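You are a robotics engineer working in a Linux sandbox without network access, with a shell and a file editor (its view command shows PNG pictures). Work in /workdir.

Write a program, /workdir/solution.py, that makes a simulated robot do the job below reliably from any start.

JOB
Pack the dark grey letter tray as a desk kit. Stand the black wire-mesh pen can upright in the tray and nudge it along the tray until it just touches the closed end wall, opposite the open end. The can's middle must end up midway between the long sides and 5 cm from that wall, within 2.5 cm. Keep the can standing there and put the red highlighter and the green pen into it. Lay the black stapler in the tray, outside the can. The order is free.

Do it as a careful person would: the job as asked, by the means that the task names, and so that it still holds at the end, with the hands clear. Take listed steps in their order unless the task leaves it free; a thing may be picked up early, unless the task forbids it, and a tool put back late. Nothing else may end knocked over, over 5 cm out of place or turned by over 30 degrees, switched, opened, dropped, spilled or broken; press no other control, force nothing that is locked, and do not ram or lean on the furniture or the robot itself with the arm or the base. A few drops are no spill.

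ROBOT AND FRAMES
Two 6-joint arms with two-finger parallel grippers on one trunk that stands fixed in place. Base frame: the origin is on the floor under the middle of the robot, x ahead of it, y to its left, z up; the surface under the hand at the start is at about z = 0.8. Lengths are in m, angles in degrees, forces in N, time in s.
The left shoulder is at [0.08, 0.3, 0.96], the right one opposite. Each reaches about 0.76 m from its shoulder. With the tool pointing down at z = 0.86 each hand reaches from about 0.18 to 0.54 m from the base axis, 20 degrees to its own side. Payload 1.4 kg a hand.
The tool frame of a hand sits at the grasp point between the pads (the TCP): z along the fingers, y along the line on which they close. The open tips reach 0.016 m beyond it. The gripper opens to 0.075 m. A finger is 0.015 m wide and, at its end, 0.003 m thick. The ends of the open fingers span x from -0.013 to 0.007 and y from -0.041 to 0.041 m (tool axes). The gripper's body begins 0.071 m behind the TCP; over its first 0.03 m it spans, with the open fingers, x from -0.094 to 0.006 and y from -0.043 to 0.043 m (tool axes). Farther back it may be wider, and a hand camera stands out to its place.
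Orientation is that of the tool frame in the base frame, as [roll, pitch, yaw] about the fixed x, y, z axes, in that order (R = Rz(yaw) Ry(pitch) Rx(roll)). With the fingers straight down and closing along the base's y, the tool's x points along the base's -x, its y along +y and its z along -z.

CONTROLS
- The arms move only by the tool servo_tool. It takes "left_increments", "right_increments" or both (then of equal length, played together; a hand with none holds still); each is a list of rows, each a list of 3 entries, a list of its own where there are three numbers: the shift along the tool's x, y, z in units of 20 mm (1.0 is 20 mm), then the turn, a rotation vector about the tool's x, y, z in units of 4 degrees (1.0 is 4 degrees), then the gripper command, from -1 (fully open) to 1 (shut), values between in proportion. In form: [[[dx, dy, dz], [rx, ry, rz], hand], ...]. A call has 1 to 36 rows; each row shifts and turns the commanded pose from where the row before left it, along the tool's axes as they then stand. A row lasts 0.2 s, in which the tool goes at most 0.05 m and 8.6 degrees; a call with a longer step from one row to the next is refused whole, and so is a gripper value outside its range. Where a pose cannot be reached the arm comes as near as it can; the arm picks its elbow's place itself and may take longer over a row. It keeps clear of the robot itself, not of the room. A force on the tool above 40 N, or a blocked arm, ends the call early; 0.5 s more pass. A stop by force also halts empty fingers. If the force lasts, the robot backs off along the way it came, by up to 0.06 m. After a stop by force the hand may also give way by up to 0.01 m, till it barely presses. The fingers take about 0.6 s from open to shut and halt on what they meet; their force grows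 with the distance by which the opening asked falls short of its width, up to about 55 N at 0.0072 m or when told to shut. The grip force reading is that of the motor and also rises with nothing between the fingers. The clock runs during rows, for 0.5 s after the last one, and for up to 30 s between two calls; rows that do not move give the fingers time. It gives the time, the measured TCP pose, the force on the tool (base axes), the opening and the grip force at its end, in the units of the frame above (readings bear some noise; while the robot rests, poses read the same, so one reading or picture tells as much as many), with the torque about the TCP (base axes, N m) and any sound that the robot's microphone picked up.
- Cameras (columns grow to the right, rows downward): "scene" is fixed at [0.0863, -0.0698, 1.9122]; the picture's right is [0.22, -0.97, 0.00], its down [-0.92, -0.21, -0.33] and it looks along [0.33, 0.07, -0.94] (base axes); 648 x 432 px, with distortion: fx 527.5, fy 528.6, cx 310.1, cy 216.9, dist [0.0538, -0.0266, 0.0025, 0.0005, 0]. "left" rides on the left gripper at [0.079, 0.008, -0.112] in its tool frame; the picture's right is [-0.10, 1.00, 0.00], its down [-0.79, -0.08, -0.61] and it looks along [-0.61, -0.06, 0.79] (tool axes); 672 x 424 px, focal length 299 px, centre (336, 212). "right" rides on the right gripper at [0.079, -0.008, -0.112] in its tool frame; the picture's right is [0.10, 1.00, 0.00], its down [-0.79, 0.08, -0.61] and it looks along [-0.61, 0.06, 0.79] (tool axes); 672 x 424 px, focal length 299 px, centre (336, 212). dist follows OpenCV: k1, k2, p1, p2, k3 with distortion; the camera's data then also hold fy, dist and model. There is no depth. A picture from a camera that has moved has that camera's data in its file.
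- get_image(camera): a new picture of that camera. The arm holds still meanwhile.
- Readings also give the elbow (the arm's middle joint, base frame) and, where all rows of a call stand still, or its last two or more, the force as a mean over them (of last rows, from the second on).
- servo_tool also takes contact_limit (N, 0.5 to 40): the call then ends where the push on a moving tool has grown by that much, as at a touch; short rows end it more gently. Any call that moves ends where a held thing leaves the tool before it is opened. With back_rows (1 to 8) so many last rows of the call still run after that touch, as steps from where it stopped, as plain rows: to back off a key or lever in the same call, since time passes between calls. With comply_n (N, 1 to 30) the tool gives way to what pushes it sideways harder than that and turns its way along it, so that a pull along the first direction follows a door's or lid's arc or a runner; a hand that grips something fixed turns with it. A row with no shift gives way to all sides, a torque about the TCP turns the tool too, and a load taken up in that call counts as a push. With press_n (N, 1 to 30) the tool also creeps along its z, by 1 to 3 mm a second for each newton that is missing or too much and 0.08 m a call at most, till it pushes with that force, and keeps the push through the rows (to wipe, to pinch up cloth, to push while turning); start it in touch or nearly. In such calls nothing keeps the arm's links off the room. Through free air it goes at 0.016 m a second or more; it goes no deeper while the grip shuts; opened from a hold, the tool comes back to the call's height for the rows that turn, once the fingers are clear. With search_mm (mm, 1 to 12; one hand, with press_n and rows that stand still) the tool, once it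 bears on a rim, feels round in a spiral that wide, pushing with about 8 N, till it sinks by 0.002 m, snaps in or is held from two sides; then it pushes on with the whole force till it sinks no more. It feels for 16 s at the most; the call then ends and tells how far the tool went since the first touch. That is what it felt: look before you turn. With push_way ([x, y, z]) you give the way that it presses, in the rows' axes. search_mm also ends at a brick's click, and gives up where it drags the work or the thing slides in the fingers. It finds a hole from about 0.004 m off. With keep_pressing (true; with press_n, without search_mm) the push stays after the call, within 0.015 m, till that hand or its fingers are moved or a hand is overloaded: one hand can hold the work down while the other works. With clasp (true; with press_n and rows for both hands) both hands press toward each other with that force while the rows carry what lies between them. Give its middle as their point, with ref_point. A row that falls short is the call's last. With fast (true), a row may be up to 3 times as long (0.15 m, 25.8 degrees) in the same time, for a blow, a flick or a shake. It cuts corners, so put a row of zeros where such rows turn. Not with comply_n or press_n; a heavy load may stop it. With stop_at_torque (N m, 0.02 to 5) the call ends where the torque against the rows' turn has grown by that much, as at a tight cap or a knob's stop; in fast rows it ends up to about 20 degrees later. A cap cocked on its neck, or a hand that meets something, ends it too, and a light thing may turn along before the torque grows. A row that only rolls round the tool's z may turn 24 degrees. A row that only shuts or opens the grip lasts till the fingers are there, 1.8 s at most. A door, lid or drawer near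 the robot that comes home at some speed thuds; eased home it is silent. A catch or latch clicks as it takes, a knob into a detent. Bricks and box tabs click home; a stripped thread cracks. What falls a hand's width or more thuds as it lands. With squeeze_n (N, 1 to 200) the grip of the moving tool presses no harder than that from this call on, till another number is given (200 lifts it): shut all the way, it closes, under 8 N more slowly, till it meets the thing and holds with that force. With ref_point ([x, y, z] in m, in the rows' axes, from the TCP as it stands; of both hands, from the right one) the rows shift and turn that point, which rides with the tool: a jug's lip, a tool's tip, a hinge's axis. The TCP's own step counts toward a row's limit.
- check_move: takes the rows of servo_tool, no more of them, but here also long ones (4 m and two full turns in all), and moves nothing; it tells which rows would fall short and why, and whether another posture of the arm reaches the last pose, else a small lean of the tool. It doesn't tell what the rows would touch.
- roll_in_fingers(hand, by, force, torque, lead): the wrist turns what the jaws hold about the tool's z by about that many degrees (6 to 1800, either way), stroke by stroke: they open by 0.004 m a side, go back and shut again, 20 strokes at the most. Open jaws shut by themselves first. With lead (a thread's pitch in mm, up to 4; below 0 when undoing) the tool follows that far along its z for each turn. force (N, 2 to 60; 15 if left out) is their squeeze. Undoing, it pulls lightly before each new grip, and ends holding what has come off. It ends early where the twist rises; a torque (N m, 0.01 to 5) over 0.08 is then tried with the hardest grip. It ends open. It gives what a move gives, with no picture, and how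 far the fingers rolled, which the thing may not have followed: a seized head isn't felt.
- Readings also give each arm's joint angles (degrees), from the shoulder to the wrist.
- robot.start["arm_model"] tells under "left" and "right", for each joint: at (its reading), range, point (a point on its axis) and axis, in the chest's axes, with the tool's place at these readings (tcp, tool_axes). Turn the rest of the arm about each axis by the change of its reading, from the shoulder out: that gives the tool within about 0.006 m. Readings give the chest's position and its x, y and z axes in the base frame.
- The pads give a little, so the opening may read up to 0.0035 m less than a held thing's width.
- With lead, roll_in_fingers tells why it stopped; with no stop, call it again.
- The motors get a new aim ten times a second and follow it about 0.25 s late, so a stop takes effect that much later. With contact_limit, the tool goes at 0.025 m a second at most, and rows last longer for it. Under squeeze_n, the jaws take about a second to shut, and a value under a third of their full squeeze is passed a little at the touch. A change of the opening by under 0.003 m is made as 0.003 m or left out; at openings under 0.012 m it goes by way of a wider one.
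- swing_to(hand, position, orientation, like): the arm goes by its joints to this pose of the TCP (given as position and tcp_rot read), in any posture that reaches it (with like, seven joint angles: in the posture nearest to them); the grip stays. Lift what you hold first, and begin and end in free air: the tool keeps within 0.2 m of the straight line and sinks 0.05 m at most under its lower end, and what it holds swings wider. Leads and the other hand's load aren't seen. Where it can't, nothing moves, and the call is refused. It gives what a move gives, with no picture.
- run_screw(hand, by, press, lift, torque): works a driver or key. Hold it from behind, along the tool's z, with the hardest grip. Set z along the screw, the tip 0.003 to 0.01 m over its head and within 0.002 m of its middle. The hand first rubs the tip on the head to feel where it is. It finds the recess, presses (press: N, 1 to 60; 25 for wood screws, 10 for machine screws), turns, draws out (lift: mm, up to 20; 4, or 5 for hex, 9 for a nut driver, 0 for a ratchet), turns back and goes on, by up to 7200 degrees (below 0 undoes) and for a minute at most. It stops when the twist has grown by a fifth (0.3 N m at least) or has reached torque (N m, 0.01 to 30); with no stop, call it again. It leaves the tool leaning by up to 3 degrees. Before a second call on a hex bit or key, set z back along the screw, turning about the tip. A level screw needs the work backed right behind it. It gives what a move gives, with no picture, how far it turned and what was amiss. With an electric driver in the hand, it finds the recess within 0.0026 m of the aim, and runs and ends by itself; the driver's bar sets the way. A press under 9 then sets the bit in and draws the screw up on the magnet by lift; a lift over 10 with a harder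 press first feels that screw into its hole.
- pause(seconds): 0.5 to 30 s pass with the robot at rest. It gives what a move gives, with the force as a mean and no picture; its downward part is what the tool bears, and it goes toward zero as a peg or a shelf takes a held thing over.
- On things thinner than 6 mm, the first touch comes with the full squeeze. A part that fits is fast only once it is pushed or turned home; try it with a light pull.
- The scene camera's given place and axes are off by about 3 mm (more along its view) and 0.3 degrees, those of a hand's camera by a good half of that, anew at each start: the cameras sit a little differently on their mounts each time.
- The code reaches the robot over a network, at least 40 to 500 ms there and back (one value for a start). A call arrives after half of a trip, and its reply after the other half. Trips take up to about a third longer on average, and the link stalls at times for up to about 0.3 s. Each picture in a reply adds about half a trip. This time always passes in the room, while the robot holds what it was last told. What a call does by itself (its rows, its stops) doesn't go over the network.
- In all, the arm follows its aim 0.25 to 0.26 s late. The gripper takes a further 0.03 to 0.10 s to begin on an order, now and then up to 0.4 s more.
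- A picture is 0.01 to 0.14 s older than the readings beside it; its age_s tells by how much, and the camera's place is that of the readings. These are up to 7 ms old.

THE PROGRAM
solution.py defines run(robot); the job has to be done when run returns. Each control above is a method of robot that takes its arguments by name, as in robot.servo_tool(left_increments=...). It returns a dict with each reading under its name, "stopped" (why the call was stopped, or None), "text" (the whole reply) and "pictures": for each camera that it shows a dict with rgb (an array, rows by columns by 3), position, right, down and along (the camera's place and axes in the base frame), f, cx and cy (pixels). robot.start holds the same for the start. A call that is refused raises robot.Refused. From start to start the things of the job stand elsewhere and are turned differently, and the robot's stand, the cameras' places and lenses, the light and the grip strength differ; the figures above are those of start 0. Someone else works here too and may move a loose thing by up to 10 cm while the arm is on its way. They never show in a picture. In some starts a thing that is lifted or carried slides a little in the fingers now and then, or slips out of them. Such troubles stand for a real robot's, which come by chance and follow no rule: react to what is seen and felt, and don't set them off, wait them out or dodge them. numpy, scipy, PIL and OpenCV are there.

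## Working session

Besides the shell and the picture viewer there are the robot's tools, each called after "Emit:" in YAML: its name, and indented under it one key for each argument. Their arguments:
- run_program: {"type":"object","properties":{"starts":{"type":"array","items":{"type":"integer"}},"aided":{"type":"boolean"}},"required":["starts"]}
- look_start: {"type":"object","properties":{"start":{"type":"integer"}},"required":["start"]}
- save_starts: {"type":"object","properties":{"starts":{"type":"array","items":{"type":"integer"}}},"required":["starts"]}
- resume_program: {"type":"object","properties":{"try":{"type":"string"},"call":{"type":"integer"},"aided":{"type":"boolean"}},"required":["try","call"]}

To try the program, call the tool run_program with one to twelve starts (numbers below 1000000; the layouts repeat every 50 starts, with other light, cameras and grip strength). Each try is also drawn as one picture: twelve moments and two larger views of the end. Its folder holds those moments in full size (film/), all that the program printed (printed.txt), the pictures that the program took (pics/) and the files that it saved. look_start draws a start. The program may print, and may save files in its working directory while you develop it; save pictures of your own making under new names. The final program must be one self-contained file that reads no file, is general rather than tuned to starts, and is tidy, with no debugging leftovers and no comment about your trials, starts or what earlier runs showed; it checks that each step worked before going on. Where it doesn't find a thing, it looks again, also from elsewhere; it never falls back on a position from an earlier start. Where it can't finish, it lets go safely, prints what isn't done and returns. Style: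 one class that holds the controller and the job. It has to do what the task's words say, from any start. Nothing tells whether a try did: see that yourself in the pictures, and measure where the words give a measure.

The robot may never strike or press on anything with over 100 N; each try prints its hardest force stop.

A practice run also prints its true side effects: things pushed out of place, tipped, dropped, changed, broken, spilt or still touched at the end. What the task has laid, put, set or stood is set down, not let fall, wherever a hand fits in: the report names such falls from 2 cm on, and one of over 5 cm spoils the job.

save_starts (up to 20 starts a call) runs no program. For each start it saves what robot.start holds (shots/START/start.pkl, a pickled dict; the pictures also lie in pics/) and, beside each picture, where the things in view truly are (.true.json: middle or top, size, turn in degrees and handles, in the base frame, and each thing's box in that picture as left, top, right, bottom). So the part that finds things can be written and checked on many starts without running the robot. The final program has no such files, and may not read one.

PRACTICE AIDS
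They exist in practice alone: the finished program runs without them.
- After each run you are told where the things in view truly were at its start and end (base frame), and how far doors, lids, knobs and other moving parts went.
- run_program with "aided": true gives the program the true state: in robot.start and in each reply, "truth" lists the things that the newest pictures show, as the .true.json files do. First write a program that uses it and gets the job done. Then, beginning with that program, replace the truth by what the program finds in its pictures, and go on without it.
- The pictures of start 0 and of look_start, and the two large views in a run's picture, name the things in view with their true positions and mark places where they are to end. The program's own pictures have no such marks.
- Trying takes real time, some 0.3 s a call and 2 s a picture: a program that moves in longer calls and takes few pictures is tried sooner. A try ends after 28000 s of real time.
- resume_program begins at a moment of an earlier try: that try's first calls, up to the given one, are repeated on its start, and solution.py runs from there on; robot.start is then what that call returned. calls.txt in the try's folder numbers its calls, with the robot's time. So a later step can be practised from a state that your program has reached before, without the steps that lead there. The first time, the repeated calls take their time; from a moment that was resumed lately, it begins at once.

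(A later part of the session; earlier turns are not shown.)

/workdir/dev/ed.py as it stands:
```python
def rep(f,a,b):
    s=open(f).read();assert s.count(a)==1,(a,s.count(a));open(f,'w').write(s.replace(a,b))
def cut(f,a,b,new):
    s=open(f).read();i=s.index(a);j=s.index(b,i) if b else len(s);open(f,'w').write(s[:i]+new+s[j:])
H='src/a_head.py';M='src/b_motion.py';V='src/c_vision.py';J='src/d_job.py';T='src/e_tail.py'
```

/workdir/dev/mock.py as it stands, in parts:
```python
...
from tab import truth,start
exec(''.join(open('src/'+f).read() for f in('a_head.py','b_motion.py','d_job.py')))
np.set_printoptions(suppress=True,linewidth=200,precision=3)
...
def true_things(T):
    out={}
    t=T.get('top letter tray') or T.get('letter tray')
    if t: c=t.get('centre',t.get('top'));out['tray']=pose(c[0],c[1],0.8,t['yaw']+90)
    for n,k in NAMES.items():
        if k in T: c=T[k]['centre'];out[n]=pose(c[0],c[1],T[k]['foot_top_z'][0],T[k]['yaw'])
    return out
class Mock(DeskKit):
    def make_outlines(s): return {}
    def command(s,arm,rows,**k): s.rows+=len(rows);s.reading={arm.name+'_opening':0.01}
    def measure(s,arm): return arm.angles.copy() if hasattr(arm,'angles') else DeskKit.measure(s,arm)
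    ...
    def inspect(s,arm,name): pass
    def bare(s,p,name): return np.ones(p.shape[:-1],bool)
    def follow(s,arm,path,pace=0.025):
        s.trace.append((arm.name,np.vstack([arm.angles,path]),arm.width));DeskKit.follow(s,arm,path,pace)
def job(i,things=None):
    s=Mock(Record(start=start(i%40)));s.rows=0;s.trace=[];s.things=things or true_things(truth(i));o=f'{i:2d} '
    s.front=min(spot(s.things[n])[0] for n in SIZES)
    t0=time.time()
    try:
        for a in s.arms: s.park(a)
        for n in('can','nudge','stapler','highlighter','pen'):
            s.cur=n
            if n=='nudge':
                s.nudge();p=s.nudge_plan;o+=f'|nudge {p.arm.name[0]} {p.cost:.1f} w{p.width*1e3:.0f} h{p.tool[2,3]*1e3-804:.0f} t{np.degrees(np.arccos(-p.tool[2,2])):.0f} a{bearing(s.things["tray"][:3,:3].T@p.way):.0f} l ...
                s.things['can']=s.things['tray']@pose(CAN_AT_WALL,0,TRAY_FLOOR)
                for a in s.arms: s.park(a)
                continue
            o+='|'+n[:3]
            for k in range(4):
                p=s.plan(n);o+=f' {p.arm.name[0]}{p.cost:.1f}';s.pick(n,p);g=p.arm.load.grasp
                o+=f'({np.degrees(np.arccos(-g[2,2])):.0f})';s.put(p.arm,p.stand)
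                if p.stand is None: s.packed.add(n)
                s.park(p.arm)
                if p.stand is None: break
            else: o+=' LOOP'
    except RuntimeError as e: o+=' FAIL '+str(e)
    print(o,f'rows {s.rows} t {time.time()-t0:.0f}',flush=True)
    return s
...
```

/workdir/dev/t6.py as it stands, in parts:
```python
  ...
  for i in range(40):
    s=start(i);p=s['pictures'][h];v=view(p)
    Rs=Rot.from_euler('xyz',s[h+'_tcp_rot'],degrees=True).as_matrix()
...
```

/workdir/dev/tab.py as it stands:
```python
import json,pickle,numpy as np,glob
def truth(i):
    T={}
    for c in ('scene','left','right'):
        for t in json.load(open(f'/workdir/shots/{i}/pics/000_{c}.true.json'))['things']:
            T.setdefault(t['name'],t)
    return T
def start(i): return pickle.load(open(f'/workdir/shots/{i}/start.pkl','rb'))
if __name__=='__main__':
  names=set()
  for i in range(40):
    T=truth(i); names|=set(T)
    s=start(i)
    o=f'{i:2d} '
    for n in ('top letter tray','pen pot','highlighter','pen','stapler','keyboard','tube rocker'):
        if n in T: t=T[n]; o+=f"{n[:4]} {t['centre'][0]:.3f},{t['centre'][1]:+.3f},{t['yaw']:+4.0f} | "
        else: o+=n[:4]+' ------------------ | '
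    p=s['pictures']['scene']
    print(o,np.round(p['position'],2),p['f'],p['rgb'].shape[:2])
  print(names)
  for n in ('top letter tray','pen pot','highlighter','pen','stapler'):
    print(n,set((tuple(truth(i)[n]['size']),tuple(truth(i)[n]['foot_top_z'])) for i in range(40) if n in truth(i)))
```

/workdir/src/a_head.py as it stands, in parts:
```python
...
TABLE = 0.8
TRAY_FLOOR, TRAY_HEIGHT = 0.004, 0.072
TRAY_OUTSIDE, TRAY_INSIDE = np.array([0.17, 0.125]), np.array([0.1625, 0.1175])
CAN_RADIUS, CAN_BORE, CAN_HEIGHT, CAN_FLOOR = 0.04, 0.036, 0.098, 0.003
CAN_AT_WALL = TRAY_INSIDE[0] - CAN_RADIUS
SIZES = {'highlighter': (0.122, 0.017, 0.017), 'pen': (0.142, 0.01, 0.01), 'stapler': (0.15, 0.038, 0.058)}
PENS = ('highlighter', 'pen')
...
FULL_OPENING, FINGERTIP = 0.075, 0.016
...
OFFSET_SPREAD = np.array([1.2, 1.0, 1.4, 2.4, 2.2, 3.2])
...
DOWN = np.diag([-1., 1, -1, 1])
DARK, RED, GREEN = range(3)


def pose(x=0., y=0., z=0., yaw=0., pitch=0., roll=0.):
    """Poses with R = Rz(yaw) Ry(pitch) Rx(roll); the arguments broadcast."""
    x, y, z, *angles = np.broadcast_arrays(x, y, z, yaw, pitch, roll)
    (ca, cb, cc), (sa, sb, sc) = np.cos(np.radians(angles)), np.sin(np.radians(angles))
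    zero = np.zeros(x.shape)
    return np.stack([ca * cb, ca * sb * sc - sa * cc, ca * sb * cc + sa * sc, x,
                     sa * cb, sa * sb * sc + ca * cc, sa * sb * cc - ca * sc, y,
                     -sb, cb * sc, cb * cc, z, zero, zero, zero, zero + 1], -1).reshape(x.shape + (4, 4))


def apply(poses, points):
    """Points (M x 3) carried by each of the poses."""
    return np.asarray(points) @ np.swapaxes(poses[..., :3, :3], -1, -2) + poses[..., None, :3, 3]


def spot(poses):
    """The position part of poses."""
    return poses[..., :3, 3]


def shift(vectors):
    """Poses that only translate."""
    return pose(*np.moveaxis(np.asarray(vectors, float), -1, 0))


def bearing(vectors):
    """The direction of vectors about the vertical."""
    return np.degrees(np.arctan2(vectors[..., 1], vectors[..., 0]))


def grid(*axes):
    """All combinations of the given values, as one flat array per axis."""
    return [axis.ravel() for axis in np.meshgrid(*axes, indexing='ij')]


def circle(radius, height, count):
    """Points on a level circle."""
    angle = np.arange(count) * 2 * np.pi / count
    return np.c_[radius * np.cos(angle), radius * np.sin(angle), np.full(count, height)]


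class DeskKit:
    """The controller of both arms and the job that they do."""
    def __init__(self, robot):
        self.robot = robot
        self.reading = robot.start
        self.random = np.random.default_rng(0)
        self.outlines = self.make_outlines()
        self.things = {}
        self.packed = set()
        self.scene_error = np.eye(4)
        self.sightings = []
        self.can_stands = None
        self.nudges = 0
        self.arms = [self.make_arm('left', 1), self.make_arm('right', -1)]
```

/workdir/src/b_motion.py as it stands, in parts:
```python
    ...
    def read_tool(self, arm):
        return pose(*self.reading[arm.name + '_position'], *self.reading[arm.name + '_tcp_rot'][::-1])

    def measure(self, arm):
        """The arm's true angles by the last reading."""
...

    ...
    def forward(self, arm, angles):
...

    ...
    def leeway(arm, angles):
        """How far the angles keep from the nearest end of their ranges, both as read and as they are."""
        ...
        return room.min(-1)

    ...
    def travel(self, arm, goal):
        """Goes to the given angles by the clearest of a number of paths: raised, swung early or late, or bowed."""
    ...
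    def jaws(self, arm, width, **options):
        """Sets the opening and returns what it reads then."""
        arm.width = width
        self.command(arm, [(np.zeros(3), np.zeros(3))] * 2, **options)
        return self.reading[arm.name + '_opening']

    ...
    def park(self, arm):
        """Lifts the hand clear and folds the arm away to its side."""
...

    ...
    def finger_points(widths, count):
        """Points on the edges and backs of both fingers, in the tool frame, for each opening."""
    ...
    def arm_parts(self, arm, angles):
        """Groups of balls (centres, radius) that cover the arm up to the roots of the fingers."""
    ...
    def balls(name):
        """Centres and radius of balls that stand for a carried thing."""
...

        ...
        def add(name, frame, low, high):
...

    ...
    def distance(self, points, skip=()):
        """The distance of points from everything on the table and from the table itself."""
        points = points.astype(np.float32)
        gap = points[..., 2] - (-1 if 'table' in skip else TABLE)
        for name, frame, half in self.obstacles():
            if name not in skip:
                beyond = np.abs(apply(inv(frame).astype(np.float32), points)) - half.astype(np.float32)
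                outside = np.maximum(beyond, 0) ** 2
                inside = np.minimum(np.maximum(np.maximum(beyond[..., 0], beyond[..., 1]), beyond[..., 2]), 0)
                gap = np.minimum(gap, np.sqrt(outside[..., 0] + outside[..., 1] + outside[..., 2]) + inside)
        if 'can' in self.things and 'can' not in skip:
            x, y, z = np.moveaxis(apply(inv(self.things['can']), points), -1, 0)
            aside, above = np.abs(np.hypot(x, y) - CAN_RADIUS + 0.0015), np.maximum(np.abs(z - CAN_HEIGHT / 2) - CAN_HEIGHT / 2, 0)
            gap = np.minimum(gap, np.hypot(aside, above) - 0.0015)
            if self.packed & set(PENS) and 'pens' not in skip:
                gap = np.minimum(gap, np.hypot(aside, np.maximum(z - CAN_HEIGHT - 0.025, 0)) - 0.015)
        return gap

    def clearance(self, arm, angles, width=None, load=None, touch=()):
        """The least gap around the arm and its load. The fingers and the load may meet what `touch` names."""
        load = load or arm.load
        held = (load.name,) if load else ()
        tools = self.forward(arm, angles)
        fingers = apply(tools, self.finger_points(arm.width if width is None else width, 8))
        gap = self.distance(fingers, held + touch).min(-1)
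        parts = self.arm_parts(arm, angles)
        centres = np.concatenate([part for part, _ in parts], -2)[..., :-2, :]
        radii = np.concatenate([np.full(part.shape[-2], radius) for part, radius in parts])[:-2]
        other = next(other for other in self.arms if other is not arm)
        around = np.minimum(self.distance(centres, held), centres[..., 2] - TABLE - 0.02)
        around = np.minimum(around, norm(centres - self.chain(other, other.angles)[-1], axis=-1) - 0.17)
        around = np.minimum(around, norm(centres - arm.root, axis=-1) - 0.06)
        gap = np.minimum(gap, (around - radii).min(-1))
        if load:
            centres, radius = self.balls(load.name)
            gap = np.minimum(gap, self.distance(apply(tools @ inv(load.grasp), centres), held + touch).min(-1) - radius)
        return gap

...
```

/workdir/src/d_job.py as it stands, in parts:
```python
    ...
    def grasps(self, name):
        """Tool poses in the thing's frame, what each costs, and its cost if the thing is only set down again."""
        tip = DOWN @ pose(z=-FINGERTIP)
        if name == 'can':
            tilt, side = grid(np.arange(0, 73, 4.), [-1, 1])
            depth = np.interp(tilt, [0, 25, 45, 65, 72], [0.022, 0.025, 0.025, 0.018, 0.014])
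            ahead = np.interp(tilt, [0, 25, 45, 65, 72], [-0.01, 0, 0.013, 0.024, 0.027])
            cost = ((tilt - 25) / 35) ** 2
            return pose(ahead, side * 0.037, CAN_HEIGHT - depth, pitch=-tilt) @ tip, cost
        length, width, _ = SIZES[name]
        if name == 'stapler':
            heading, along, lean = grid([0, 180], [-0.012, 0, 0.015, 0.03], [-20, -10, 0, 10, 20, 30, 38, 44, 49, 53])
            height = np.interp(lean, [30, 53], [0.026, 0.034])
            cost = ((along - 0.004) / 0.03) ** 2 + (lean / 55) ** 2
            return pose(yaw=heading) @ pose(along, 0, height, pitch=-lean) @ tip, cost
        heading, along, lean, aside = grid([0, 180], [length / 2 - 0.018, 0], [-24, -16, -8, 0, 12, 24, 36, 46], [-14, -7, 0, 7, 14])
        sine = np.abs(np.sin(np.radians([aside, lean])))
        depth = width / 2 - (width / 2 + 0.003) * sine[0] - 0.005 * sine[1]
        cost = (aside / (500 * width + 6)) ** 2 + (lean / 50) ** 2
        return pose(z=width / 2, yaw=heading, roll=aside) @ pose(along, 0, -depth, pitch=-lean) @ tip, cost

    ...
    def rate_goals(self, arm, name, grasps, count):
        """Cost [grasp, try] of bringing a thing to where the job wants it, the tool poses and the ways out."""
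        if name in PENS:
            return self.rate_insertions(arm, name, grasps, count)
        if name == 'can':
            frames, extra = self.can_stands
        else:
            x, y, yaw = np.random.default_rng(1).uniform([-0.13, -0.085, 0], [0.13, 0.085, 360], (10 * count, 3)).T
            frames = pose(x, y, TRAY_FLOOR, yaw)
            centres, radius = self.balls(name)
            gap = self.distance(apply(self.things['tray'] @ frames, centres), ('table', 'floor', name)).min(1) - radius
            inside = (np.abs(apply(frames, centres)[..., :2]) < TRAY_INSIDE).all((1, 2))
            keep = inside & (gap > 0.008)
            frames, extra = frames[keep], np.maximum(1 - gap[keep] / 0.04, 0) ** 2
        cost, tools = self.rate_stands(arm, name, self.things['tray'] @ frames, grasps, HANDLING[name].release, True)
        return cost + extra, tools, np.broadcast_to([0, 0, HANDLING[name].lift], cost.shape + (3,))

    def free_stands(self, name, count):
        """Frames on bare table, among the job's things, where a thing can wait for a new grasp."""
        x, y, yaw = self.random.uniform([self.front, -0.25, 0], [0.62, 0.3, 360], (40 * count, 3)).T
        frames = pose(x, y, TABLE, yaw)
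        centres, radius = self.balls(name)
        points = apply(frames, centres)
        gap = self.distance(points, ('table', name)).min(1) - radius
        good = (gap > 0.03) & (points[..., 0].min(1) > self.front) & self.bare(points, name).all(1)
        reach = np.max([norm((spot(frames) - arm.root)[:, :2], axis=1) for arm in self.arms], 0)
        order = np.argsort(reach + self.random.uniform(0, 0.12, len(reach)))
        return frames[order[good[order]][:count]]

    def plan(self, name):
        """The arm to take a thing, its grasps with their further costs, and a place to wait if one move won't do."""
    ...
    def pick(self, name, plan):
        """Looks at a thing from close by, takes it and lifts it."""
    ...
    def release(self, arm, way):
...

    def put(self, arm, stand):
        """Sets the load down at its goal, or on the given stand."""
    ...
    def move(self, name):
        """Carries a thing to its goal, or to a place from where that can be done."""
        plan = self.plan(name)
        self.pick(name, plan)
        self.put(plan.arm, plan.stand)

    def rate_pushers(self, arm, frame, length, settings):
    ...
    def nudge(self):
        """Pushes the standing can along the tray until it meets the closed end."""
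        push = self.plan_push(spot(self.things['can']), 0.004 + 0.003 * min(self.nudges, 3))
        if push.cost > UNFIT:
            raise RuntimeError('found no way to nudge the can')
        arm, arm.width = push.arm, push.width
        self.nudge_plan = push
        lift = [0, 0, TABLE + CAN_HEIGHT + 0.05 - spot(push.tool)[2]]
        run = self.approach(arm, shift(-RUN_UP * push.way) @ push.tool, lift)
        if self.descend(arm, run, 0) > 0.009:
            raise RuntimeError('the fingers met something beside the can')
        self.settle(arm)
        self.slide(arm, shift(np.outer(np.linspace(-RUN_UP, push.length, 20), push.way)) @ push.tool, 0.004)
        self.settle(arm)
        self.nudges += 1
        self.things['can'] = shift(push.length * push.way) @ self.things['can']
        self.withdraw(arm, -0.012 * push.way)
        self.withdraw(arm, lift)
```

```bash
cd /workdir; cat > src/c_vision.py <<'E'
    # ------------------------------------------------------------------ pictures

    @staticmethod
    def make_outlines():
        """Each thing's outline as probes: a cross-section, the edge's direction, the thickness behind it, a colour."""
        def rod(first, last, count, radius, colour):
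            return [(circle(radius, x, 8)[:, [2, 0, 1]] + [0, 0, radius], [way, 0, 0], radius, colour)
                    for x in np.linspace(first, last, count) for way in (-1, 1)]

        def end(x, way, radius, colour, weight):
            return [(circle(0.7 * radius, x, 8)[:, [2, 0, 1]] + [0, 0, radius], [0, way, 0], 0.02, colour)] * weight

        length, width = TRAY_OUTSIDE - 0.001
        walls = ([(x, side * width, -side, 0) for side in (-1, 1) for x in np.linspace(-0.15, 0.15, 12)]
                 + [(length, y, 0, 1) for y in np.linspace(-0.105, 0.105, 10)] + [(-length, y, 0, -1) for y in (-0.108, 0.108)])
        tray = [([[x, y, TRAY_HEIGHT], point], [a, b, 0], 0.05, DARK) for x, y, a, b in walls
                for point in ([x, y, TRAY_HEIGHT], [x - 0.006 * b, y + 0.006 * a, 0])]
        tray += [([[0.006 - length, y, 0], [0.005 - length, y, 0.02]], [0, -1, 0], 0.05, DARK) for y in np.linspace(-0.075, 0.075, 18)]
        can = []
        for x, y, _ in circle(1, 0, 24):
            rim = [[r * x, r * y, z] for r in (0.037, CAN_RADIUS) for z in (0.092, CAN_HEIGHT)]
            base = [[r * x, r * y, z] for r in (-CAN_RADIUS, CAN_RADIUS) for z in (0, 0.007)]
            can += [(rim, [-y, x, 0], 0.002, DARK), (rim, [y, -x, 0], 0.002, DARK), (base, [-y, x, 0], 0.02, DARK)]
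        stapler = [([[x, side * y, z] for side in (-1, 1) for y, z in ((0.019, 0.002), (0.018, 0.043 - 0.08 * x), (0.009, 0.051 - 0.08 * x))],
                    [way, 0, 0], 0.019, DARK) for x in np.linspace(-0.06, 0.06, 10) for way in (-1, 1)]
        stapler += [([[way * x, y, z] for x, z in ((0.075, 0.004), (0.073, 0.03), (0.066, 0.048 - 0.005 * way))] * 2,
                     [0, way, 0], 0.03, DARK) for way in (-1, 1) for y in (-0.008, -0.003, 0.003, 0.008)]
        highlighter = (rod(-0.048, 0.056, 12, 0.008, RED) + end(-0.053, -1, 0.008, RED, 3) + end(0.061, 1, 0.008, RED, 3)
                       + end(0.009, 1, 0.008, RED, 1) + end(0.013, -1, 0.008, RED, 1))
        pen = (rod(-0.055, 0.016, 10, 0.005, GREEN) + rod(0.029, 0.05, 4, 0.005, DARK)
               + end(-0.06, -1, 0.005, GREEN, 3) + end(0.022, 1, 0.005, GREEN, 3))
        probes = dict(tray=tray, can=can, stapler=stapler, highlighter=highlighter, pen=pen)
        return {name: Record(**dict(zip(('points', 'along', 'depth', 'colour'), map(np.array, zip(*rows)))))
                for name, rows in probes.items()}

    def white(self, camera):
        """The colour that the pale table top has in a camera."""
        rgb = self.robot.start['pictures'][camera]['rgb'].reshape(-1, 3).astype(np.float32)
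        pale = rgb[np.ptp(rgb, axis=1) <= 0.2 * rgb.mean(1)]
        return np.median(pale[pale.mean(1) >= np.percentile(pale.mean(1), 60)], 0)

    def look(self, arm=None):
        """A view from the scene camera or from a hand: its true pose, three colour maps and what the robot hides."""
        camera = arm.name if arm else 'scene'
        picture = self.robot.get_image(camera=camera)['pictures'][camera]
        rgb, focal, centre = picture['rgb'].astype(np.float32), picture['f'], (picture['cx'], picture['cy'])
        if 'dist' in picture:
            lens, ideal = [np.array([[focal, 0, centre[0]], [0, fy, centre[1]], [0, 0, 1]]) for fy in (picture.get('fy', focal), focal)]
            maps = cv2.initUndistortRectifyMap(lens, np.array(picture['dist'], float), None, ideal, rgb.shape[1::-1], cv2.CV_32FC1)
            rgb = cv2.remap(rgb, *maps, cv2.INTER_CUBIC, borderMode=cv2.BORDER_REPLICATE).clip(0, 255)
        rgb = cv2.GaussianBlur(rgb, (0, 0), 0.6) / self.white(camera)
        red, green, blue = np.moveaxis(rgb + 0.03, 2, 0)
        given = shift(picture['position'])
        given[:3, :3] = np.transpose([picture['right'], picture['down'], picture['along']])
        view = Record(focal=focal, centre=np.array(centre), given=given, blurred={}, maps=np.array([
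            np.minimum(rgb.mean(2), 0.8) + 0.03, np.minimum(np.maximum(green, blue) / red, 0.95),
            np.minimum(np.maximum(red, blue) / green, 0.97) ** 2], np.float32))
        if arm:
            view.angles, view.mounted = self.measure(arm) - arm.offset, inv(self.read_tool(arm)) @ given
            view.pose = self.camera_pose(arm, view, arm.offset, arm.mount)
        else:
            view.pose = self.scene_error @ given
        view.hidden = self.robot_mask(view)
        return view

    def camera_pose(self, arm, view, offset, mount):
        return self.forward(arm, view.angles + offset) @ view.mounted @ shift(mount)

    @staticmethod
    def project(view, points, camera=None):
        """Pixels of points; those behind the camera land far outside the picture."""
        points = np.asarray(points, float)
        local = apply(inv(view.pose if camera is None else camera), points.reshape(-1, 3)).reshape(points.shape)
        return local[..., :2] / np.maximum(local[..., 2:], 1e-3) * view.focal + view.centre

    def paint(self, view, mask, centres, radius):
        """Marks the hull of some balls in a mask."""
        around = circle(radius, 0, 8) @ view.pose[:3, :3].T
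        centres = centres[apply(inv(view.pose), centres)[:, 2] > 0.02]
        if len(centres):
            pixels = self.project(view, centres[:, None] + around).reshape(-1, 2)
            cv2.fillConvexPoly(mask, cv2.convexHull(pixels.clip(-9000, 9000).astype(np.int32)), 1)

    def robot_mask(self, view):
        mask = np.zeros(view.maps.shape[1:], np.uint8)
        for arm in self.arms:
            angles = self.measure(arm)
            tool = self.forward(arm, angles)
            own = norm(spot(view.pose) - spot(tool)) < 0.16
            parts = self.arm_parts(arm, angles)[:1 if own else None]
            fingers = apply(tool, self.finger_points(self.reading[arm.name + '_opening'], 8))
            for centres, radius in parts + [(finger, 0) for finger in np.split(fingers, 2)]:
                self.paint(view, mask, centres, radius + (0.004 if own else 0.012))
            if arm.load:
                centres, radius = self.balls(arm.load.name)
                self.paint(view, mask, apply(tool @ inv(arm.load.grasp), centres), radius + 0.006)
        return mask

    # ------------------------------------------------------------------ finding things

    @staticmethod
    def trace(view, outline, frames):
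        """For things at the frames: each probe's pixel, its outward normal, its depth and which of its points is outermost."""
        local = (inv(view.pose) @ frames).astype(np.float32)
        points = apply(local, outline.points.reshape(-1, 3).astype(np.float32)).reshape((-1,) + outline.points.shape)
        depth = np.maximum(points[..., 2], 0.01)
        x, y = points[..., 0] / depth, points[..., 1] / depth
        along = outline.along.astype(np.float32) @ np.swapaxes(local[:, :3, :3], 1, 2)
        normal = np.stack([y[..., 0] * along[..., 2] - along[..., 1], along[..., 0] - x[..., 0] * along[..., 2]], -1)
        normal /= norm(normal, axis=-1, keepdims=True) + 1e-6
        outermost = (x * normal[..., :1] + y * normal[..., 1:]).argmax(-1)[..., None]
        pixels = np.concatenate([np.take_along_axis(axis, outermost, -1) for axis in (x, y)], -1)
        return pixels * view.focal + view.centre, normal, depth[..., 0], outermost[..., 0]

    @staticmethod
    def sample(view, pixels, colour, blur=0):
        """Map values at pixels; not a number where the robot hides them or the picture ends."""
        if blur not in view.blurred:
            maps = np.array([cv2.GaussianBlur(layer, (0, 0), blur) if blur else layer for layer in view.maps])
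            maps[:, view.hidden > 0] = maps[:, 0] = maps[:, -1] = np.nan
            view.blurred[blur] = maps.reshape(-1, maps.shape[2])
        rows = view.maps.shape[1]
        x, y = pixels[..., 0].clip(-9, 9000), pixels[..., 1].clip(0, rows - 1) + colour * rows
        return cv2.remap(view.blurred[blur], x.astype(np.float32), y.astype(np.float32), cv2.INTER_LINEAR, borderValue=np.nan)

    def match(self, view, name, frames, gap):
        """How well the thing's outline fits at each frame (0 to 1), looking `gap` pixels to both sides, and the share seen."""
        outline = self.outlines[name]
        pixels, normal, depth, _ = self.trace(view, outline, frames)
        blur = round(gap / 3, 1) if gap > 2 else 0
        inward = np.minimum(gap, outline.depth * view.focal / depth)[..., None]
        outer = self.sample(view, pixels + gap * normal, outline.colour, blur)
        inner = self.sample(view, pixels - inward * normal, outline.colour, blur)
        contrast = np.clip(1.5 * (outer - inner) / np.maximum(outer, inner), -0.3, 1)
        seen = np.isfinite(contrast)
        return np.where(seen, contrast, 0.2).mean(1), seen.mean(1)

    def climb(self, score, spread, gaps, count=120, rounds=5):
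        """Maximises score(changes, gap) over changes of about `spread`, from coarse gaps to fine ones."""
        best, scatter = np.zeros(len(spread)), np.diag(np.square(spread))
        for gap in np.repeat(gaps, rounds):
            tries = self.random.multivariate_normal(best, scatter, count, method='eigh')
            tries[0] = best
            elite = tries[np.argsort(-score(tries, gap))[:count // 6]]
            scatter = 0.3 * scatter + 0.7 * (elite - best).T @ (elite - best) / len(elite)
            best = np.average(elite, 0, np.arange(len(elite), 0, -1))
        return best

    def refine(self, view, name, frame, reach, turn, pull=0.002):
        """The best fit within about `reach` and `turn` of a frame: its frame, its score and the share seen."""
        scale = view.focal / norm(spot(frame) - spot(view.pose))
        fine = max(1.5, 0.0015 * scale)
        spread = np.array([reach, reach, 1e-6, turn if name != 'can' else 1e-6])

        def score(changes, gap):
            return self.match(view, name, frame @ pose(*changes.T), gap)[0] - pull * ((changes / spread) ** 2).sum(1)

        frame = frame @ pose(*self.climb(score, spread, np.geomspace(max(fine, 0.9 * reach * scale), fine, 3)))
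        (fit,), (seen,) = self.match(view, name, frame[None], fine)
        return Record(frame=frame, score=(fit - 0.2 * (1 - seen)) / max(seen, 0.01), fit=fit, seen=seen)

    def search(self, view, name, low=(0.18, -0.5), high=(0.95, 0.55)):
        """Fits of the thing anywhere between two corners on the table, the best first."""
        look = LOOKS[name]
        cells = np.stack(np.meshgrid(*[np.arange(a, b, look.step) for a, b in zip(low, high)], [TABLE], indexing='ij'), -1)[:, :, 0]
        value = self.sample(view, self.project(view, cells + [0, 0, look.height]), look.colour)
        kernel = cv2.getStructuringElement(cv2.MORPH_ELLIPSE, (2 * int(look.core / look.step) + 1,) * 2)
        likely = cv2.erode((~(value > look.level)).astype(np.uint8), kernel) & np.isfinite(value)
        if not likely.any():
            return []
        index, yaw = grid(np.arange(np.count_nonzero(likely)), np.arange(0., 360, look.turn))
        frames = pose(*cells[likely > 0][index].T, yaw)
        gap = max(2, 0.9 * look.step * view.focal / norm(spot(frames).mean(0) - spot(view.pose)))
        score = np.concatenate([self.match(view, name, part, gap)[0] for part in np.array_split(frames, len(frames) // 2000 + 1)])
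        fits = []
        for _ in range(5):
            best = frames[score.argmax()]
            fits.append(self.refine(view, name, best, look.step, look.turn / 2, 0))
            score[(norm(spot(frames) - spot(best), axis=1) < 0.03) & (frames[:, :3, 0] @ best[:3, 0] > 0.8)] = -1
        return sorted(fits, key=lambda fit: -fit.fit)

    def map_clutter(self, view):
        """Notes how far each table cell is from anything dark or coloured that is not one of the job's things."""
        ours = np.zeros_like(view.hidden)
        for name, frame in self.things.items():
            corners = np.stack(grid([-1, 1], [-1, 1], [0, 1]), -1) * [*TRAY_OUTSIDE, TRAY_HEIGHT]
            centres, radius = (corners, 0) if name == 'tray' else self.balls(name)
            self.paint(view, ours, apply(frame, centres), radius + 0.012)
        cells = np.stack(np.meshgrid(np.arange(120) / 100, np.arange(-70, 70) / 100, [TABLE + 0.01], indexing='ij'), -1)[:, :, 0]
        pixels = self.project(view, cells)
        dark, red, green = [self.sample(view, pixels, colour) for colour in (DARK, RED, GREEN)]
        other = ~((dark > 0.5) & (red > 0.8) & (green > 0.75)) & (cells[..., 0] > self.front - 0.03)
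        other &= cv2.remap(ours, *np.moveaxis(pixels, -1, 0).astype(np.float32), cv2.INTER_NEAREST) == 0
        other = cv2.morphologyEx(other.astype(np.uint8), cv2.MORPH_OPEN, np.ones((2, 2), np.uint8))
        self.clutter = cv2.distanceTransform(1 - other, cv2.DIST_L2, 5) / 100

    def from_clutter(self, points):
        """The level distance of points from the clutter."""
        cell = np.clip(np.round(points[..., :2] * 100).astype(int) + [0, 70], 0, np.subtract(self.clutter.shape, 1))
        return self.clutter[cell[..., 0], cell[..., 1]] - 0.005

    # ------------------------------------------------------------------ hand cameras

    def viewpoints(self, arm, points, margin=0.04):
        """Free postures whose hand camera shows the points above the fingers: angles, share shown and distance."""
        middle = np.mean(points, 0)
        toward = bearing(middle - arm.root)
        angles = self.random.uniform([toward - 25, -10, 35, -30, -40, -70], [toward + 25, 70, 140, 80, 40, 70], (30000, 6))
        tools = self.forward(arm, angles)
        start = self.robot.start
        picture = start['pictures'][arm.name]
        camera = shift(picture['position'])
        camera[:3, :3] = np.transpose([picture['right'], picture['down'], picture['along']])
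        cameras = tools @ inv(pose(*start[arm.name + '_position'], *start[arm.name + '_tcp_rot'][::-1])) @ camera
        local = apply(inv(cameras), points)
        x, y = np.moveaxis(local[..., :2] / np.maximum(local[..., 2:], 1e-3), -1, 0)
        shown = ((np.abs(x) < 1) & (y > -0.64) & ((y < -0.18) | (np.abs(x) < 0.16) & (y < 0.15))).mean(1)
        good = np.flatnonzero((shown > 0.6 * shown.max()) & (spot(tools)[:, 2] > TABLE + 0.13) & (spot(tools)[:, 2] < TABLE + 0.33)
                              & (tools[:, 2, 2] < -0.2) & (self.leeway(arm, angles) > 5))
        good = good[np.argsort(-shown[good])[:600]]
        good = good[self.clearance(arm, angles[good], FULL_OPENING) > margin]
        if not len(good) or not shown.max():
            raise RuntimeError('the %s hand has no place to look from' % arm.name)
        return angles[good], shown[good], norm(spot(cameras[good]) - middle, axis=1)

    def sight_tray(self, arm):
        """Measures the tray's edges in the hand camera and keeps them for the calibration."""
        view, tray, outline = self.look(arm), self.things['tray'], self.outlines['tray']
        spread = OFFSET_SPREAD * (0.5 if any(sighting.arm is arm for sighting in self.sightings) else 1)

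        def seen_at(changes):
            return view.pose @ inv(self.camera_pose(arm, view, arm.offset + changes, arm.mount)) @ tray

        def score(changes, gap):
            return self.match(view, 'tray', seen_at(changes), gap)[0] - 0.003 * ((changes / spread) ** 2).sum(1)

        frames = seen_at(np.array([self.climb(score, spread, (16, 8, 4, 2), 240, 6) for _ in range(3)]))
        fits, seen = self.match(view, 'tray', frames, 2.5)
        if fits.max() < 0.2 + 0.2 * seen[fits.argmax()] or seen[fits.argmax()] < 0.4:
            return False
        pixels, normal, _, outermost = [part[0] for part in self.trace(view, outline, frames[[fits.argmax()]])]
        steps = np.arange(-5, 5.1, 0.5)
        profile = self.sample(view, pixels[:, None] + steps[:, None] * normal[:, None], DARK)
        rise = profile[:, 4:] - profile[:, :-4]
        good = np.isfinite(rise).all(1) & (np.nan_to_num(rise).max(1) > 0.15)
        weight = np.maximum(rise[good] - 0.6 * rise[good].max(1, keepdims=True), 0)
        edges = (pixels * normal).sum(1)[good] + weight @ steps[2:-2] / weight.sum(1)
        points = apply(inv(self.scene_error) @ tray, outline.points[np.arange(len(good)), outermost][good])
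        self.sightings.append(Record(arm=arm, view=view, points=points, normal=normal[good], edges=edges))
        return True

    def solve_calibration(self):
        """Fits the joints' offsets, the cameras' mounts and the scene camera's error to all sightings of the tray."""
        pivot = shift(self.sightings[0].points.mean(0))
        spread = np.r_[np.tile(np.r_[OFFSET_SPREAD, 0.0017, 0.0017, 0.003], 2), 0.005, 0.005, 0.4]

        def unpack(scaled):
            values = scaled * spread
            return values[:9], values[9:18], pivot @ pose(values[18], values[19], 0, values[20]) @ inv(pivot)

        def misses(scaled, tolerance):
            *per_arm, scene = unpack(scaled)
            rows = [scaled]
            for sighting in self.sightings:
                values = per_arm[sighting.arm is self.arms[1]]
                camera = self.camera_pose(sighting.arm, sighting.view, values[:6], values[6:])
                miss = (self.project(sighting.view, apply(scene, sighting.points), camera) * sighting.normal).sum(1) - sighting.edges
                rows.append(miss / (1 + (miss / tolerance) ** 2) ** 0.35 / 1.5)
            return np.concatenate(rows)

        scaled = np.zeros(len(spread))
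        for tolerance in (20, 1):
            scaled = least_squares(misses, scaled, args=(tolerance,), max_nfev=20).x
        *per_arm, scene = unpack(scaled)
        for arm, values in zip(self.arms, per_arm):
            arm.angles = arm.angles + values[:6] - arm.offset
            arm.offset, arm.mount = values[:6], values[6:]
        self.things = {name: scene @ inv(self.scene_error) @ frame for name, frame in self.things.items()}
        self.scene_error = scene

    def calibrate(self, arm):
        """Shows the tray to a hand camera from several postures to learn where the hand truly is."""
        arm.width = FULL_OPENING
        angles, shown, distance = self.viewpoints(arm, apply(self.things['tray'], self.outlines['tray'].points[::3, 1]))
        used, good = [], 0
        while good < 3 and len(used) < 6:
            novelty = np.min([norm((angles - before) * [2, 1, 1, 1, 1, 0.5], axis=1) for before in used], 0) if used else 0
            used.append(angles[np.argmax(shown - distance + np.minimum(novelty, 70) / 100)])
            self.travel(arm, used[-1])
            if self.sight_tray(arm):
                good += 1
                self.solve_calibration()
        arm.calibrated = good > 0

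    def inspect(self, arm, name):
        """Corrects a thing's place by the hand camera, just before taking it."""
        view, frame = self.look(arm), self.things[name]
        fit = self.refine(view, name, frame, 0.007, 3)
        if fit.score < LOOKS[name].sure or fit.seen < 0.25:
            raise RuntimeError('the %s is not where it was' % name)
        self.things[name] = fit.frame

E
cat > src/e_tail.py <<'E'
    # ------------------------------------------------------------------ the job

    def in_tray(self, name):
        """Where a thing is in the tray's frame."""
        return spot(inv(self.things['tray']) @ self.things[name])

    def survey(self):
        for arm in self.arms:
            self.park(arm)
        view = self.look()
        for name in LOOKS:
            fits = self.search(view, name)
            if not fits:
                raise RuntimeError('the %s was not found' % name)
            self.things[name] = fits[0].frame
        self.after_survey(view)

    def after_survey(self, view):
        if self.front is None:
            self.front = min(spot(self.things[name])[0] for name in SIZES)
            self.map_clutter(view)

    def next_step(self):
        """The first step that is still open, or None."""
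        x, y, _ = self.in_tray('can')
        if abs(x) > TRAY_INSIDE[0] or abs(y) > TRAY_INSIDE[1]:
            return 'can'
        if not self.nudges or x < CAN_AT_WALL - 0.004 or abs(y) > 0.014:
            return 'nudge'
        return next((name for name in ('stapler',) + PENS if name not in self.packed), None)

    def recover(self):
        for arm in self.arms:
            if arm.load:
                self.release(arm, [0, 0, 0.08])

    def run(self):
        step = 'everything'
        for _ in range(14):
            try:
                self.survey()
                step = self.next_step()
                if step is None:
                    print('The desk kit is packed.')
                    return
                if step == 'nudge':
                    self.nudge()
                else:
                    self.move(step)
            except RuntimeError as trouble:
                print('Trouble:', trouble)
                self.recover()
        print('Not done:', step)


def run(robot):
    DeskKit(robot).run()
E
python3 - <<'E'
import sys;sys.path.insert(0,'dev')
from ed import *
rep(H,"DARK, RED, GREEN = range(3)\n",'''DARK, RED, GREEN = range(3)

# Per thing: the colour map, its level and the height at which a core of some radius shows that level, the steps
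# of a search in place and turn, and the score from which a fit counts.
LOOKS = {
    'tray': Record(colour=DARK, level=0.55, height=0.03, core=0.06, step=0.014, turn=6, sure=0.4),
    'can': Record(colour=DARK, level=0.6, height=0.004, core=0.016, step=0.004, turn=360, sure=0.3),
    'stapler': Record(colour=DARK, level=0.55, height=0.03, core=0.008, step=0.007, turn=8, sure=0.5),
    'highlighter': Record(colour=RED, level=0.65, height=0.008, core=0.002, step=0.004, turn=8, sure=0.4),
    'pen': Record(colour=GREEN, level=0.7, height=0.005, core=0.001, step=0.004, turn=6, sure=0.35),
}
''')
rep(H,"        self.sightings = []\n","        self.sightings = []\n        self.front = None\n        self.clutter = np.zeros((120, 140))\n")
rep(M,"centres[..., 2] - TABLE - 0.02)","np.hypot(\n            np.maximum(self.from_clutter(centres), 0), np.maximum(centres[..., 2] - TABLE - 0.03, 0)))")
rep(J,"self.bare(points, name).all(1)","(self.from_clutter(points).min(1) > radius + 0.03)")
rep(J,"""            x, y, yaw = np.random.default_rng(1).uniform([-0.13, -0.085, 0], [0.13, 0.085, 360], (10 * count, 3)).T
            frames = pose(x, y, TRAY_FLOOR, yaw)
""","""            x, y, yaw, hover = np.random.default_rng(1).uniform([-0.13, -0.085, 0, -0.03], [0.13, 0.085, 360, 0.03], (10 * count, 4)).T
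            hover = np.maximum(hover, 0)
            frames = pose(x, y, TRAY_FLOOR, yaw)
""")
rep(J,"frames, extra = frames[keep], np.maximum(1 - gap[keep] / 0.04, 0) ** 2","frames, extra = (pose(z=hover) @ frames)[keep], (np.maximum(1 - gap / 0.04, 0) ** 2 + 200 * hover + (hover > 0))[keep]")
rep(J,"[-20, -10, 0, 10, 20, 30, 38, 44, 49, 53]","[-20, -10, 0, 10, 20, 30, 38, 44, 49, 53, 57]")
rep(J,"""        self.pick(name, plan)
        self.put(plan.arm, plan.stand)
""","""        if not plan.arm.calibrated:
            self.calibrate(plan.arm)
        self.pick(name, plan)
        self.put(plan.arm, plan.stand)
        if plan.stand is None:
            self.packed.add(name)
""")
rep(J,"""        arm, arm.width = push.arm, push.width
""","""        if not push.arm.calibrated:
            return self.calibrate(push.arm)
        arm, arm.width = push.arm, push.width
""")
rep('dev/mock.py',"('a_head.py','b_motion.py','d_job.py')","('a_head.py','b_motion.py','c_vision.py','d_job.py','e_tail.py')")
rep('dev/mock.py',"    def make_outlines(s): return {}\n","")
rep('dev/mock.py',"s.reading={arm.name+'_opening':0.01}","pass")
rep('dev/mock.py',"    def bare(s,p,name): return np.ones(p.shape[:-1],bool)\n","")
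rep('dev/mock.py',"s=Mock(Record(start=start(i%40)));","st=start(i%40);s=Mock(Record(start=st,get_image=lambda camera:st));")
rep('dev/mock.py',"    t0=time.time()\n    try","    s.map_clutter(s.look())\n    t0=time.time()\n    try")
E
cat > dev/t9.py <<'E'
import sys;sys.path.insert(0,'dev')
from mock import *
for i in map(int,sys.argv[1:]):
    st=start(i);s=DeskKit(Record(start=st,get_image=lambda camera:st));v=s.look();T=true_things(truth(i));o=f'{i:2d} ';t0=time.time()
    for n in LOOKS:
        r=s.search(v,n)
        if not r: o+=n[:3]+' none | ';continue
        d=inv(T[n])@r[0].frame;e=(spot(r[0].frame)-spot(T[n]))*1e3
        alt=[x.fit for x in r[1:] if norm(spot(x.frame)-spot(r[0].frame))>0.03 or (n=='tray' and x.frame[:3,0]@r[0].frame[:3,0]<0.9)]
        o+=f"{n[:3]} {e[0]:+4.0f},{e[1]:+4.0f},{bearing(d[:3,0])*(n!='can'):+4.0f} {r[0].score:.2f}{'*' if r[0].seen<0.7 else ' '}/{max(alt+[0]):.2f}|"
    print(o,f'{time.time()-t0:.1f}',flush=True)
E
export OMP_NUM_THREADS=1 OPENBLAS_NUM_THREADS=1; (python3 dev/t9.py $(seq 0 19) > v/m1.txt 2>&1 & python3 dev/t9.py $(seq 20 39) > v/m2.txt 2>&1; wait); cat v/m1.txt v/m2.txt
```

```text
 0 tra   -3,  -4,  +0 0.69 /0.47|can   -2,  -0,  +0 0.51 /0.18|sta   +0,  -2,  -1 0.88 /0.52|hig   -2,  -0,  -1 0.68 /0.38|pen   +1,  -0,  +0 0.74 /0.52| 1.2
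 1 tra   -3,  -0,  -1 0.80 /0.65|can   -2,  -0,  -0 0.53 /0.25|sta   -5,  +3,  +0 0.85*/0.52|hig  -14,  -1,+179 0.59 /0.35|pen   -3,  +4,  +0 0.74 /0.53| 1.3
 2 tra -523,+158, +32 0.24 /0.22|can   +1,  -3,  -0 0.51 /0.25|sta   +2,  -6,  +1 0.89*/0.60|hig   -3,  +4,-180 0.59 /0.00|pen   -7,  +5,+179 0.45*/0.31| 1.9
 3 tra   -4,  -6,  -1 0.70 /0.50|can   -3,  -4,  +0 0.49 /0.25|sta +374, +19,-176 0.52 /0.52|hig   +3,  +4,+180 0.65 /0.00|pen   -3,  -2,  +0 0.74 /0.51| 3.9
 4 tra   -2,  -3,  +0 0.67 /0.53|can   +1,  -0,  -0 0.52 /0.24|sta   +2,  -4,  +0 0.87*/0.48|hig   -8,  +1,-180 0.65 /0.38|pen   -1,  -3,  -0 0.75 /0.53| 1.8
 5 tra   +6,  +1,  +0 0.75 /0.60|can   +9,  +1,  +0 0.50 /0.22|sta +459,-237,+146 0.47 /0.45|hig   +6,  -0,  -0 0.63 /0.38|pen   +8,  +1,  +0 0.71 /0.51| 1.5
 6 tra   +0,  -1,  +0 0.73 /0.58|can   -1,  +1,  -0 0.44 /0.27|sta   -3,  +0,  -0 0.82 /0.54|hig  -11,  +0,-180 0.59 /0.35|pen   -1,  +2,  +0 0.76 /0.53| 1.4
 7 tra   -1,  -2,  +1 0.80 /0.66|can   -0,  -2,  +0 0.36 /0.21|sta +181, -47, +17 0.52 /0.52|hig   -3, -11,-180 0.63 /0.38|pen   +1,  -1,  +0 0.74 /0.57| 1.1
 8 tra   +2,  -5,  -0 0.57 /0.51|can   +0,  -1,  -0 0.43 /0.27|sta   -0,  -4,  -1 0.82 /0.45|hig   -2,  +7,-178 0.59 /0.34|pen   +1,  +0,  +1 0.64 /0.42| 1.5
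 9 tra   +5,  +4,  +1 0.84 /0.70|can   +8,  +4,  -0 0.43 /0.24|sta +364, -99,-154 0.51 /0.49|hig  +12,  -4,+180 0.63 /0.36|pen   +8,  +2,  +0 0.74 /0.51| 1.9
10 tra   +5,  -3,  +0 0.74 /0.63|can   +4,  -3,  +0 0.51 /0.23|sta   +5,  -2,+180 0.82 /0.49|hig   +4,  -1,  -1 0.59 /0.00|pen   +7,  -0,  -0 0.66 /0.44| 1.4
11 tra   -3,  -6,  +0 0.63 /0.52|can   -1,  -4,  -0 0.42 /0.24|sta   -1,  -6,  -0 0.87 /0.52|hig   +5,  -0,+180 0.66 /0.40|pen   -2,  -6,  -1 0.72 /0.50| 2.4
12 tra   -4,  -8,  +0 0.79 /0.72|can   -3,  -6,  -0 0.41 /0.25|sta   -1,  -7,  +1 0.85 /0.59|hig   -1,  -7,  -1 0.60 /0.00|pen   -2,  -5,  -0 0.57 /0.35| 1.6
13 tra   -3,  -1,  +0 0.72 /0.58|can   -0,  -0,  +0 0.48 /0.21|sta   -1,  -0,  -0 0.91 /0.49|hig   +7,  -5,+180 0.64 /0.00|pen   +1,  -2,  -0 0.73 /0.51| 1.5
14 tra   -7,  +5,  -0 0.77 /0.49|can   -4,  +5,  +0 0.54 /0.25|sta +335,-165, -40 0.54 /0.50|hig   -6,  +5,  -0 0.66 /0.00|pen   -7,  +4,  +0 0.73 /0.51| 1.4
15 tra   -6,  +3,  -0 0.70 /0.57|can   -7,  +4,  +0 0.50 /0.24|sta   -3,  +5,+179 0.88*/0.52|hig  -15,  +3,+180 0.64 /0.00|pen   -5,  +3,  -1 0.74 /0.51| 1.5
16 tra   -3,  -8,  -0 0.80 /0.62|can   -1,  -8,  +0 0.44 /0.25|sta   +0,  -8,  -0 0.80 /0.49|hig   -1, -11,  -3 0.65*/0.24|pen   +1,  -7,  -0 0.63 /0.42| 1.2
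17 tra   +3,  -3,  +0 0.70 /0.60|can   +5,  -3,  -0 0.59 /0.21|sta   +2,  -1,  +1 0.89 /0.48|hig   +5, -12,-180 0.67 /0.00|pen   +2,  -3,  -1 0.80 /0.58| 1.2
18 tra   -5,  -0,  +0 0.78 /0.73|can   -3,  -0,  -0 0.52 /0.21|sta +149,-224, +96 0.54 /0.48|hig   -2,  -4,  +1 0.59 /0.00|pen   -2,  +1,  +0 0.72 /0.50| 1.7
19 tra   +1,  +0,  +0 0.74 /0.58|can   +4,  +2,  +0 0.44 /0.23|sta   +2,  +1,  +1 0.87 /0.53|hig   +3,  -1,  +0 0.57 /0.00|pen   +2,  +3,  -0 0.64 /0.42| 1.3
20 tra   -6,  +3,+180 0.73 /0.56|can   -3,  +1,  -0 0.45 /0.22|sta   -4,  -0,  -0 0.90 /0.60|hig   -4,  +1,  -0 0.63 /0.00|pen   -3,  +2,  -0 0.66 /0.43| 1.3
21 tra   +4,  +2,  +0 0.62 /0.53|can   +4,  +2,  -0 0.49 /0.23|sta   +6,  +3,  -1 0.87 /0.61|hig   -3,  +1,+180 0.61 /0.00|pen   +6,  +4,  -0 0.66 /0.46| 1.9
22 tra   +3,  -0,  +1 0.79 /0.63|can   +5,  +1,  +0 0.51 /0.23|sta   +5,  -0,  +0 0.92*/0.49|hig   +6,  +2,  +0 0.63 /0.38|pen   +4,  +0,  +0 0.70 /0.49| 3.0
23 tra   -6,  -1,  -0 0.67 /0.47|can   -3,  -1,  +0 0.44 /0.20|sta   -3,  -1,  -0 0.85*/0.58|hig   -4,  -1,  +0 0.61 /0.00|pen   -2,  -0,  -0 0.64 /0.44| 2.5
24 tra   +2,  +5,  -0 0.88 /0.69|can   +3,  +3,  -0 0.52 /0.23|sta   +1,  +7,  -0 0.85 /0.55|hig   -0,  +5,  +1 0.65 /0.00|pen   +3,  +5,  -0 0.73 /0.53| 1.2
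25 tra   +4,  +5,  -1 0.62 /0.50|can   +2,  +7,  -0 0.41 /0.20|sta   +3,  +8,  +1 0.84 /0.51|hig   +4,  +0,+180 0.58 /0.35|pen   +5,  +8,  +1 0.81*/0.28| 1.6
26 tra   +0,  +2,  -0 0.76 /0.55|can   +2,  -2,  +0 0.48 /0.21|sta   +1,  +3,  +0 0.88 /0.49|hig   -1,  +0,  +1 0.63 /0.00|pen   -1,  +2,  -1 0.70 /0.47| 1.1
27 tra   -4,  -1,  +0 0.68 /0.49|can   -2,  -3,  -0 0.38 /0.25|sta +221,-170, +84 0.56 /0.53|hig   -2,  -2,  +0 0.61 /0.00|pen   -1,  -3,  +1 0.61*/0.38| 1.4
28 tra   -5,  +0,  -0 0.67 /0.53|can   -4,  +0,  -0 0.58*/0.25|sta   -2,  +2,  +0 0.88 /0.47|hig   -7,  -7,-180 0.65 /0.00|pen   -2,  +1,  -1 0.69 /0.48| 1.0
29 tra   +5,  -2,  -0 0.76 /0.68|can   +3,  -2,  +0 0.37 /0.20|sta   +5,  -3,  -1 0.83 /0.50|hig   +5,  -1,  +0 0.61 /0.34|pen   +6,  -1,  -1 0.64 /0.44| 1.2
30 tra   +3,  +2,  +0 0.75 /0.64|can   +3,  +3,  -0 0.52 /0.24|sta   +5,  +2,-180 0.84*/0.55|hig   +7,  +1,  -0 0.62 /0.00|pen   +6,  +2,  -0 0.71 /0.50| 3.2
31 tra   -7,  -3,  +0 0.73 /0.55|can   -6,  -3,  -0 0.46 /0.23|sta   -5,  -2,  -0 0.86 /0.49|hig   -6,  -3,  -0 0.61 /0.00|pen   -5,  -2,  -0 0.65 /0.44| 1.8
32 tra   +2,  +3,  +1 0.77 /0.72|can   +2,  +3,  -0 0.39 /0.26|sta +197,-156,+154 0.57 /0.57|hig   +3,  +2,  -1 0.63 /0.37|pen   +3,  +3,  +1 0.75 /0.55| 2.1
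33 tra   -3,  -4,  -0 0.78 /0.52|can   -1,  -6,  -0 0.48 /0.20|sta   -3,  -4,  +1 0.75 /0.55|hig   -2, -10,  -1 0.55 /0.31|pen   -8, -45,-179 0.31*/0.26| 1.5
34 tra   -8,  -5,  +0 0.74 /0.65|can   -8,  -3,  -0 0.47 /0.24|sta   -9,  -3,  +1 0.79 /0.64|hig  -10,  +3,+178 0.66*/0.28|pen  -10,  -4,  -2 0.76 /0.53| 1.2
35 tra   +6,  -6,  +0 0.57 /0.48|can   +5,  -4,  -0 0.41 /0.21|sta   +6,  -3,  +1 0.72 /0.41|hig  +12,  +1,-180 0.60 /0.34|pen   +6,  -5,  +0 0.64 /0.44| 1.4
36 tra   -1,  -0,  +0 0.75 /0.60|can   -1,  -0,  -0 0.49 /0.24|sta +101,+135, +85 0.52 /0.50|hig   +6,  -5,+179 0.63 /0.00|pen   -0,  +4,  -0 0.66 /0.44| 1.6
37 tra   -0,  -0,  -3 0.44 /0.27|can   -4,  +5,  +0 0.52 /0.23|sta +337, +93,+100 0.38 /0.34|hig   -4,  +3,  -0 0.64 /0.37|pen   -2,  +7,  -0 0.72 /0.51| 1.2
38 tra   +0,  +3,  +0 0.75 /0.55|can   +1,  +3,  +0 0.49 /0.19|sta  +96,+191,  +6 0.57 /0.51|hig   +4,  +2,  -0 0.61 /0.00|pen   +1,  +2,  -0 0.74 /0.52| 2.9
39 tra   -1,  -2,  -0 0.61 /0.55|can   -0,  +0,  +0 0.46 /0.24|sta   +1,  -0,  -1 0.74 /0.45|hig   +0,  +2,  -0 0.62 /0.36|pen   +2,  -3,  -0 0.60*/0.31| 1.8
```

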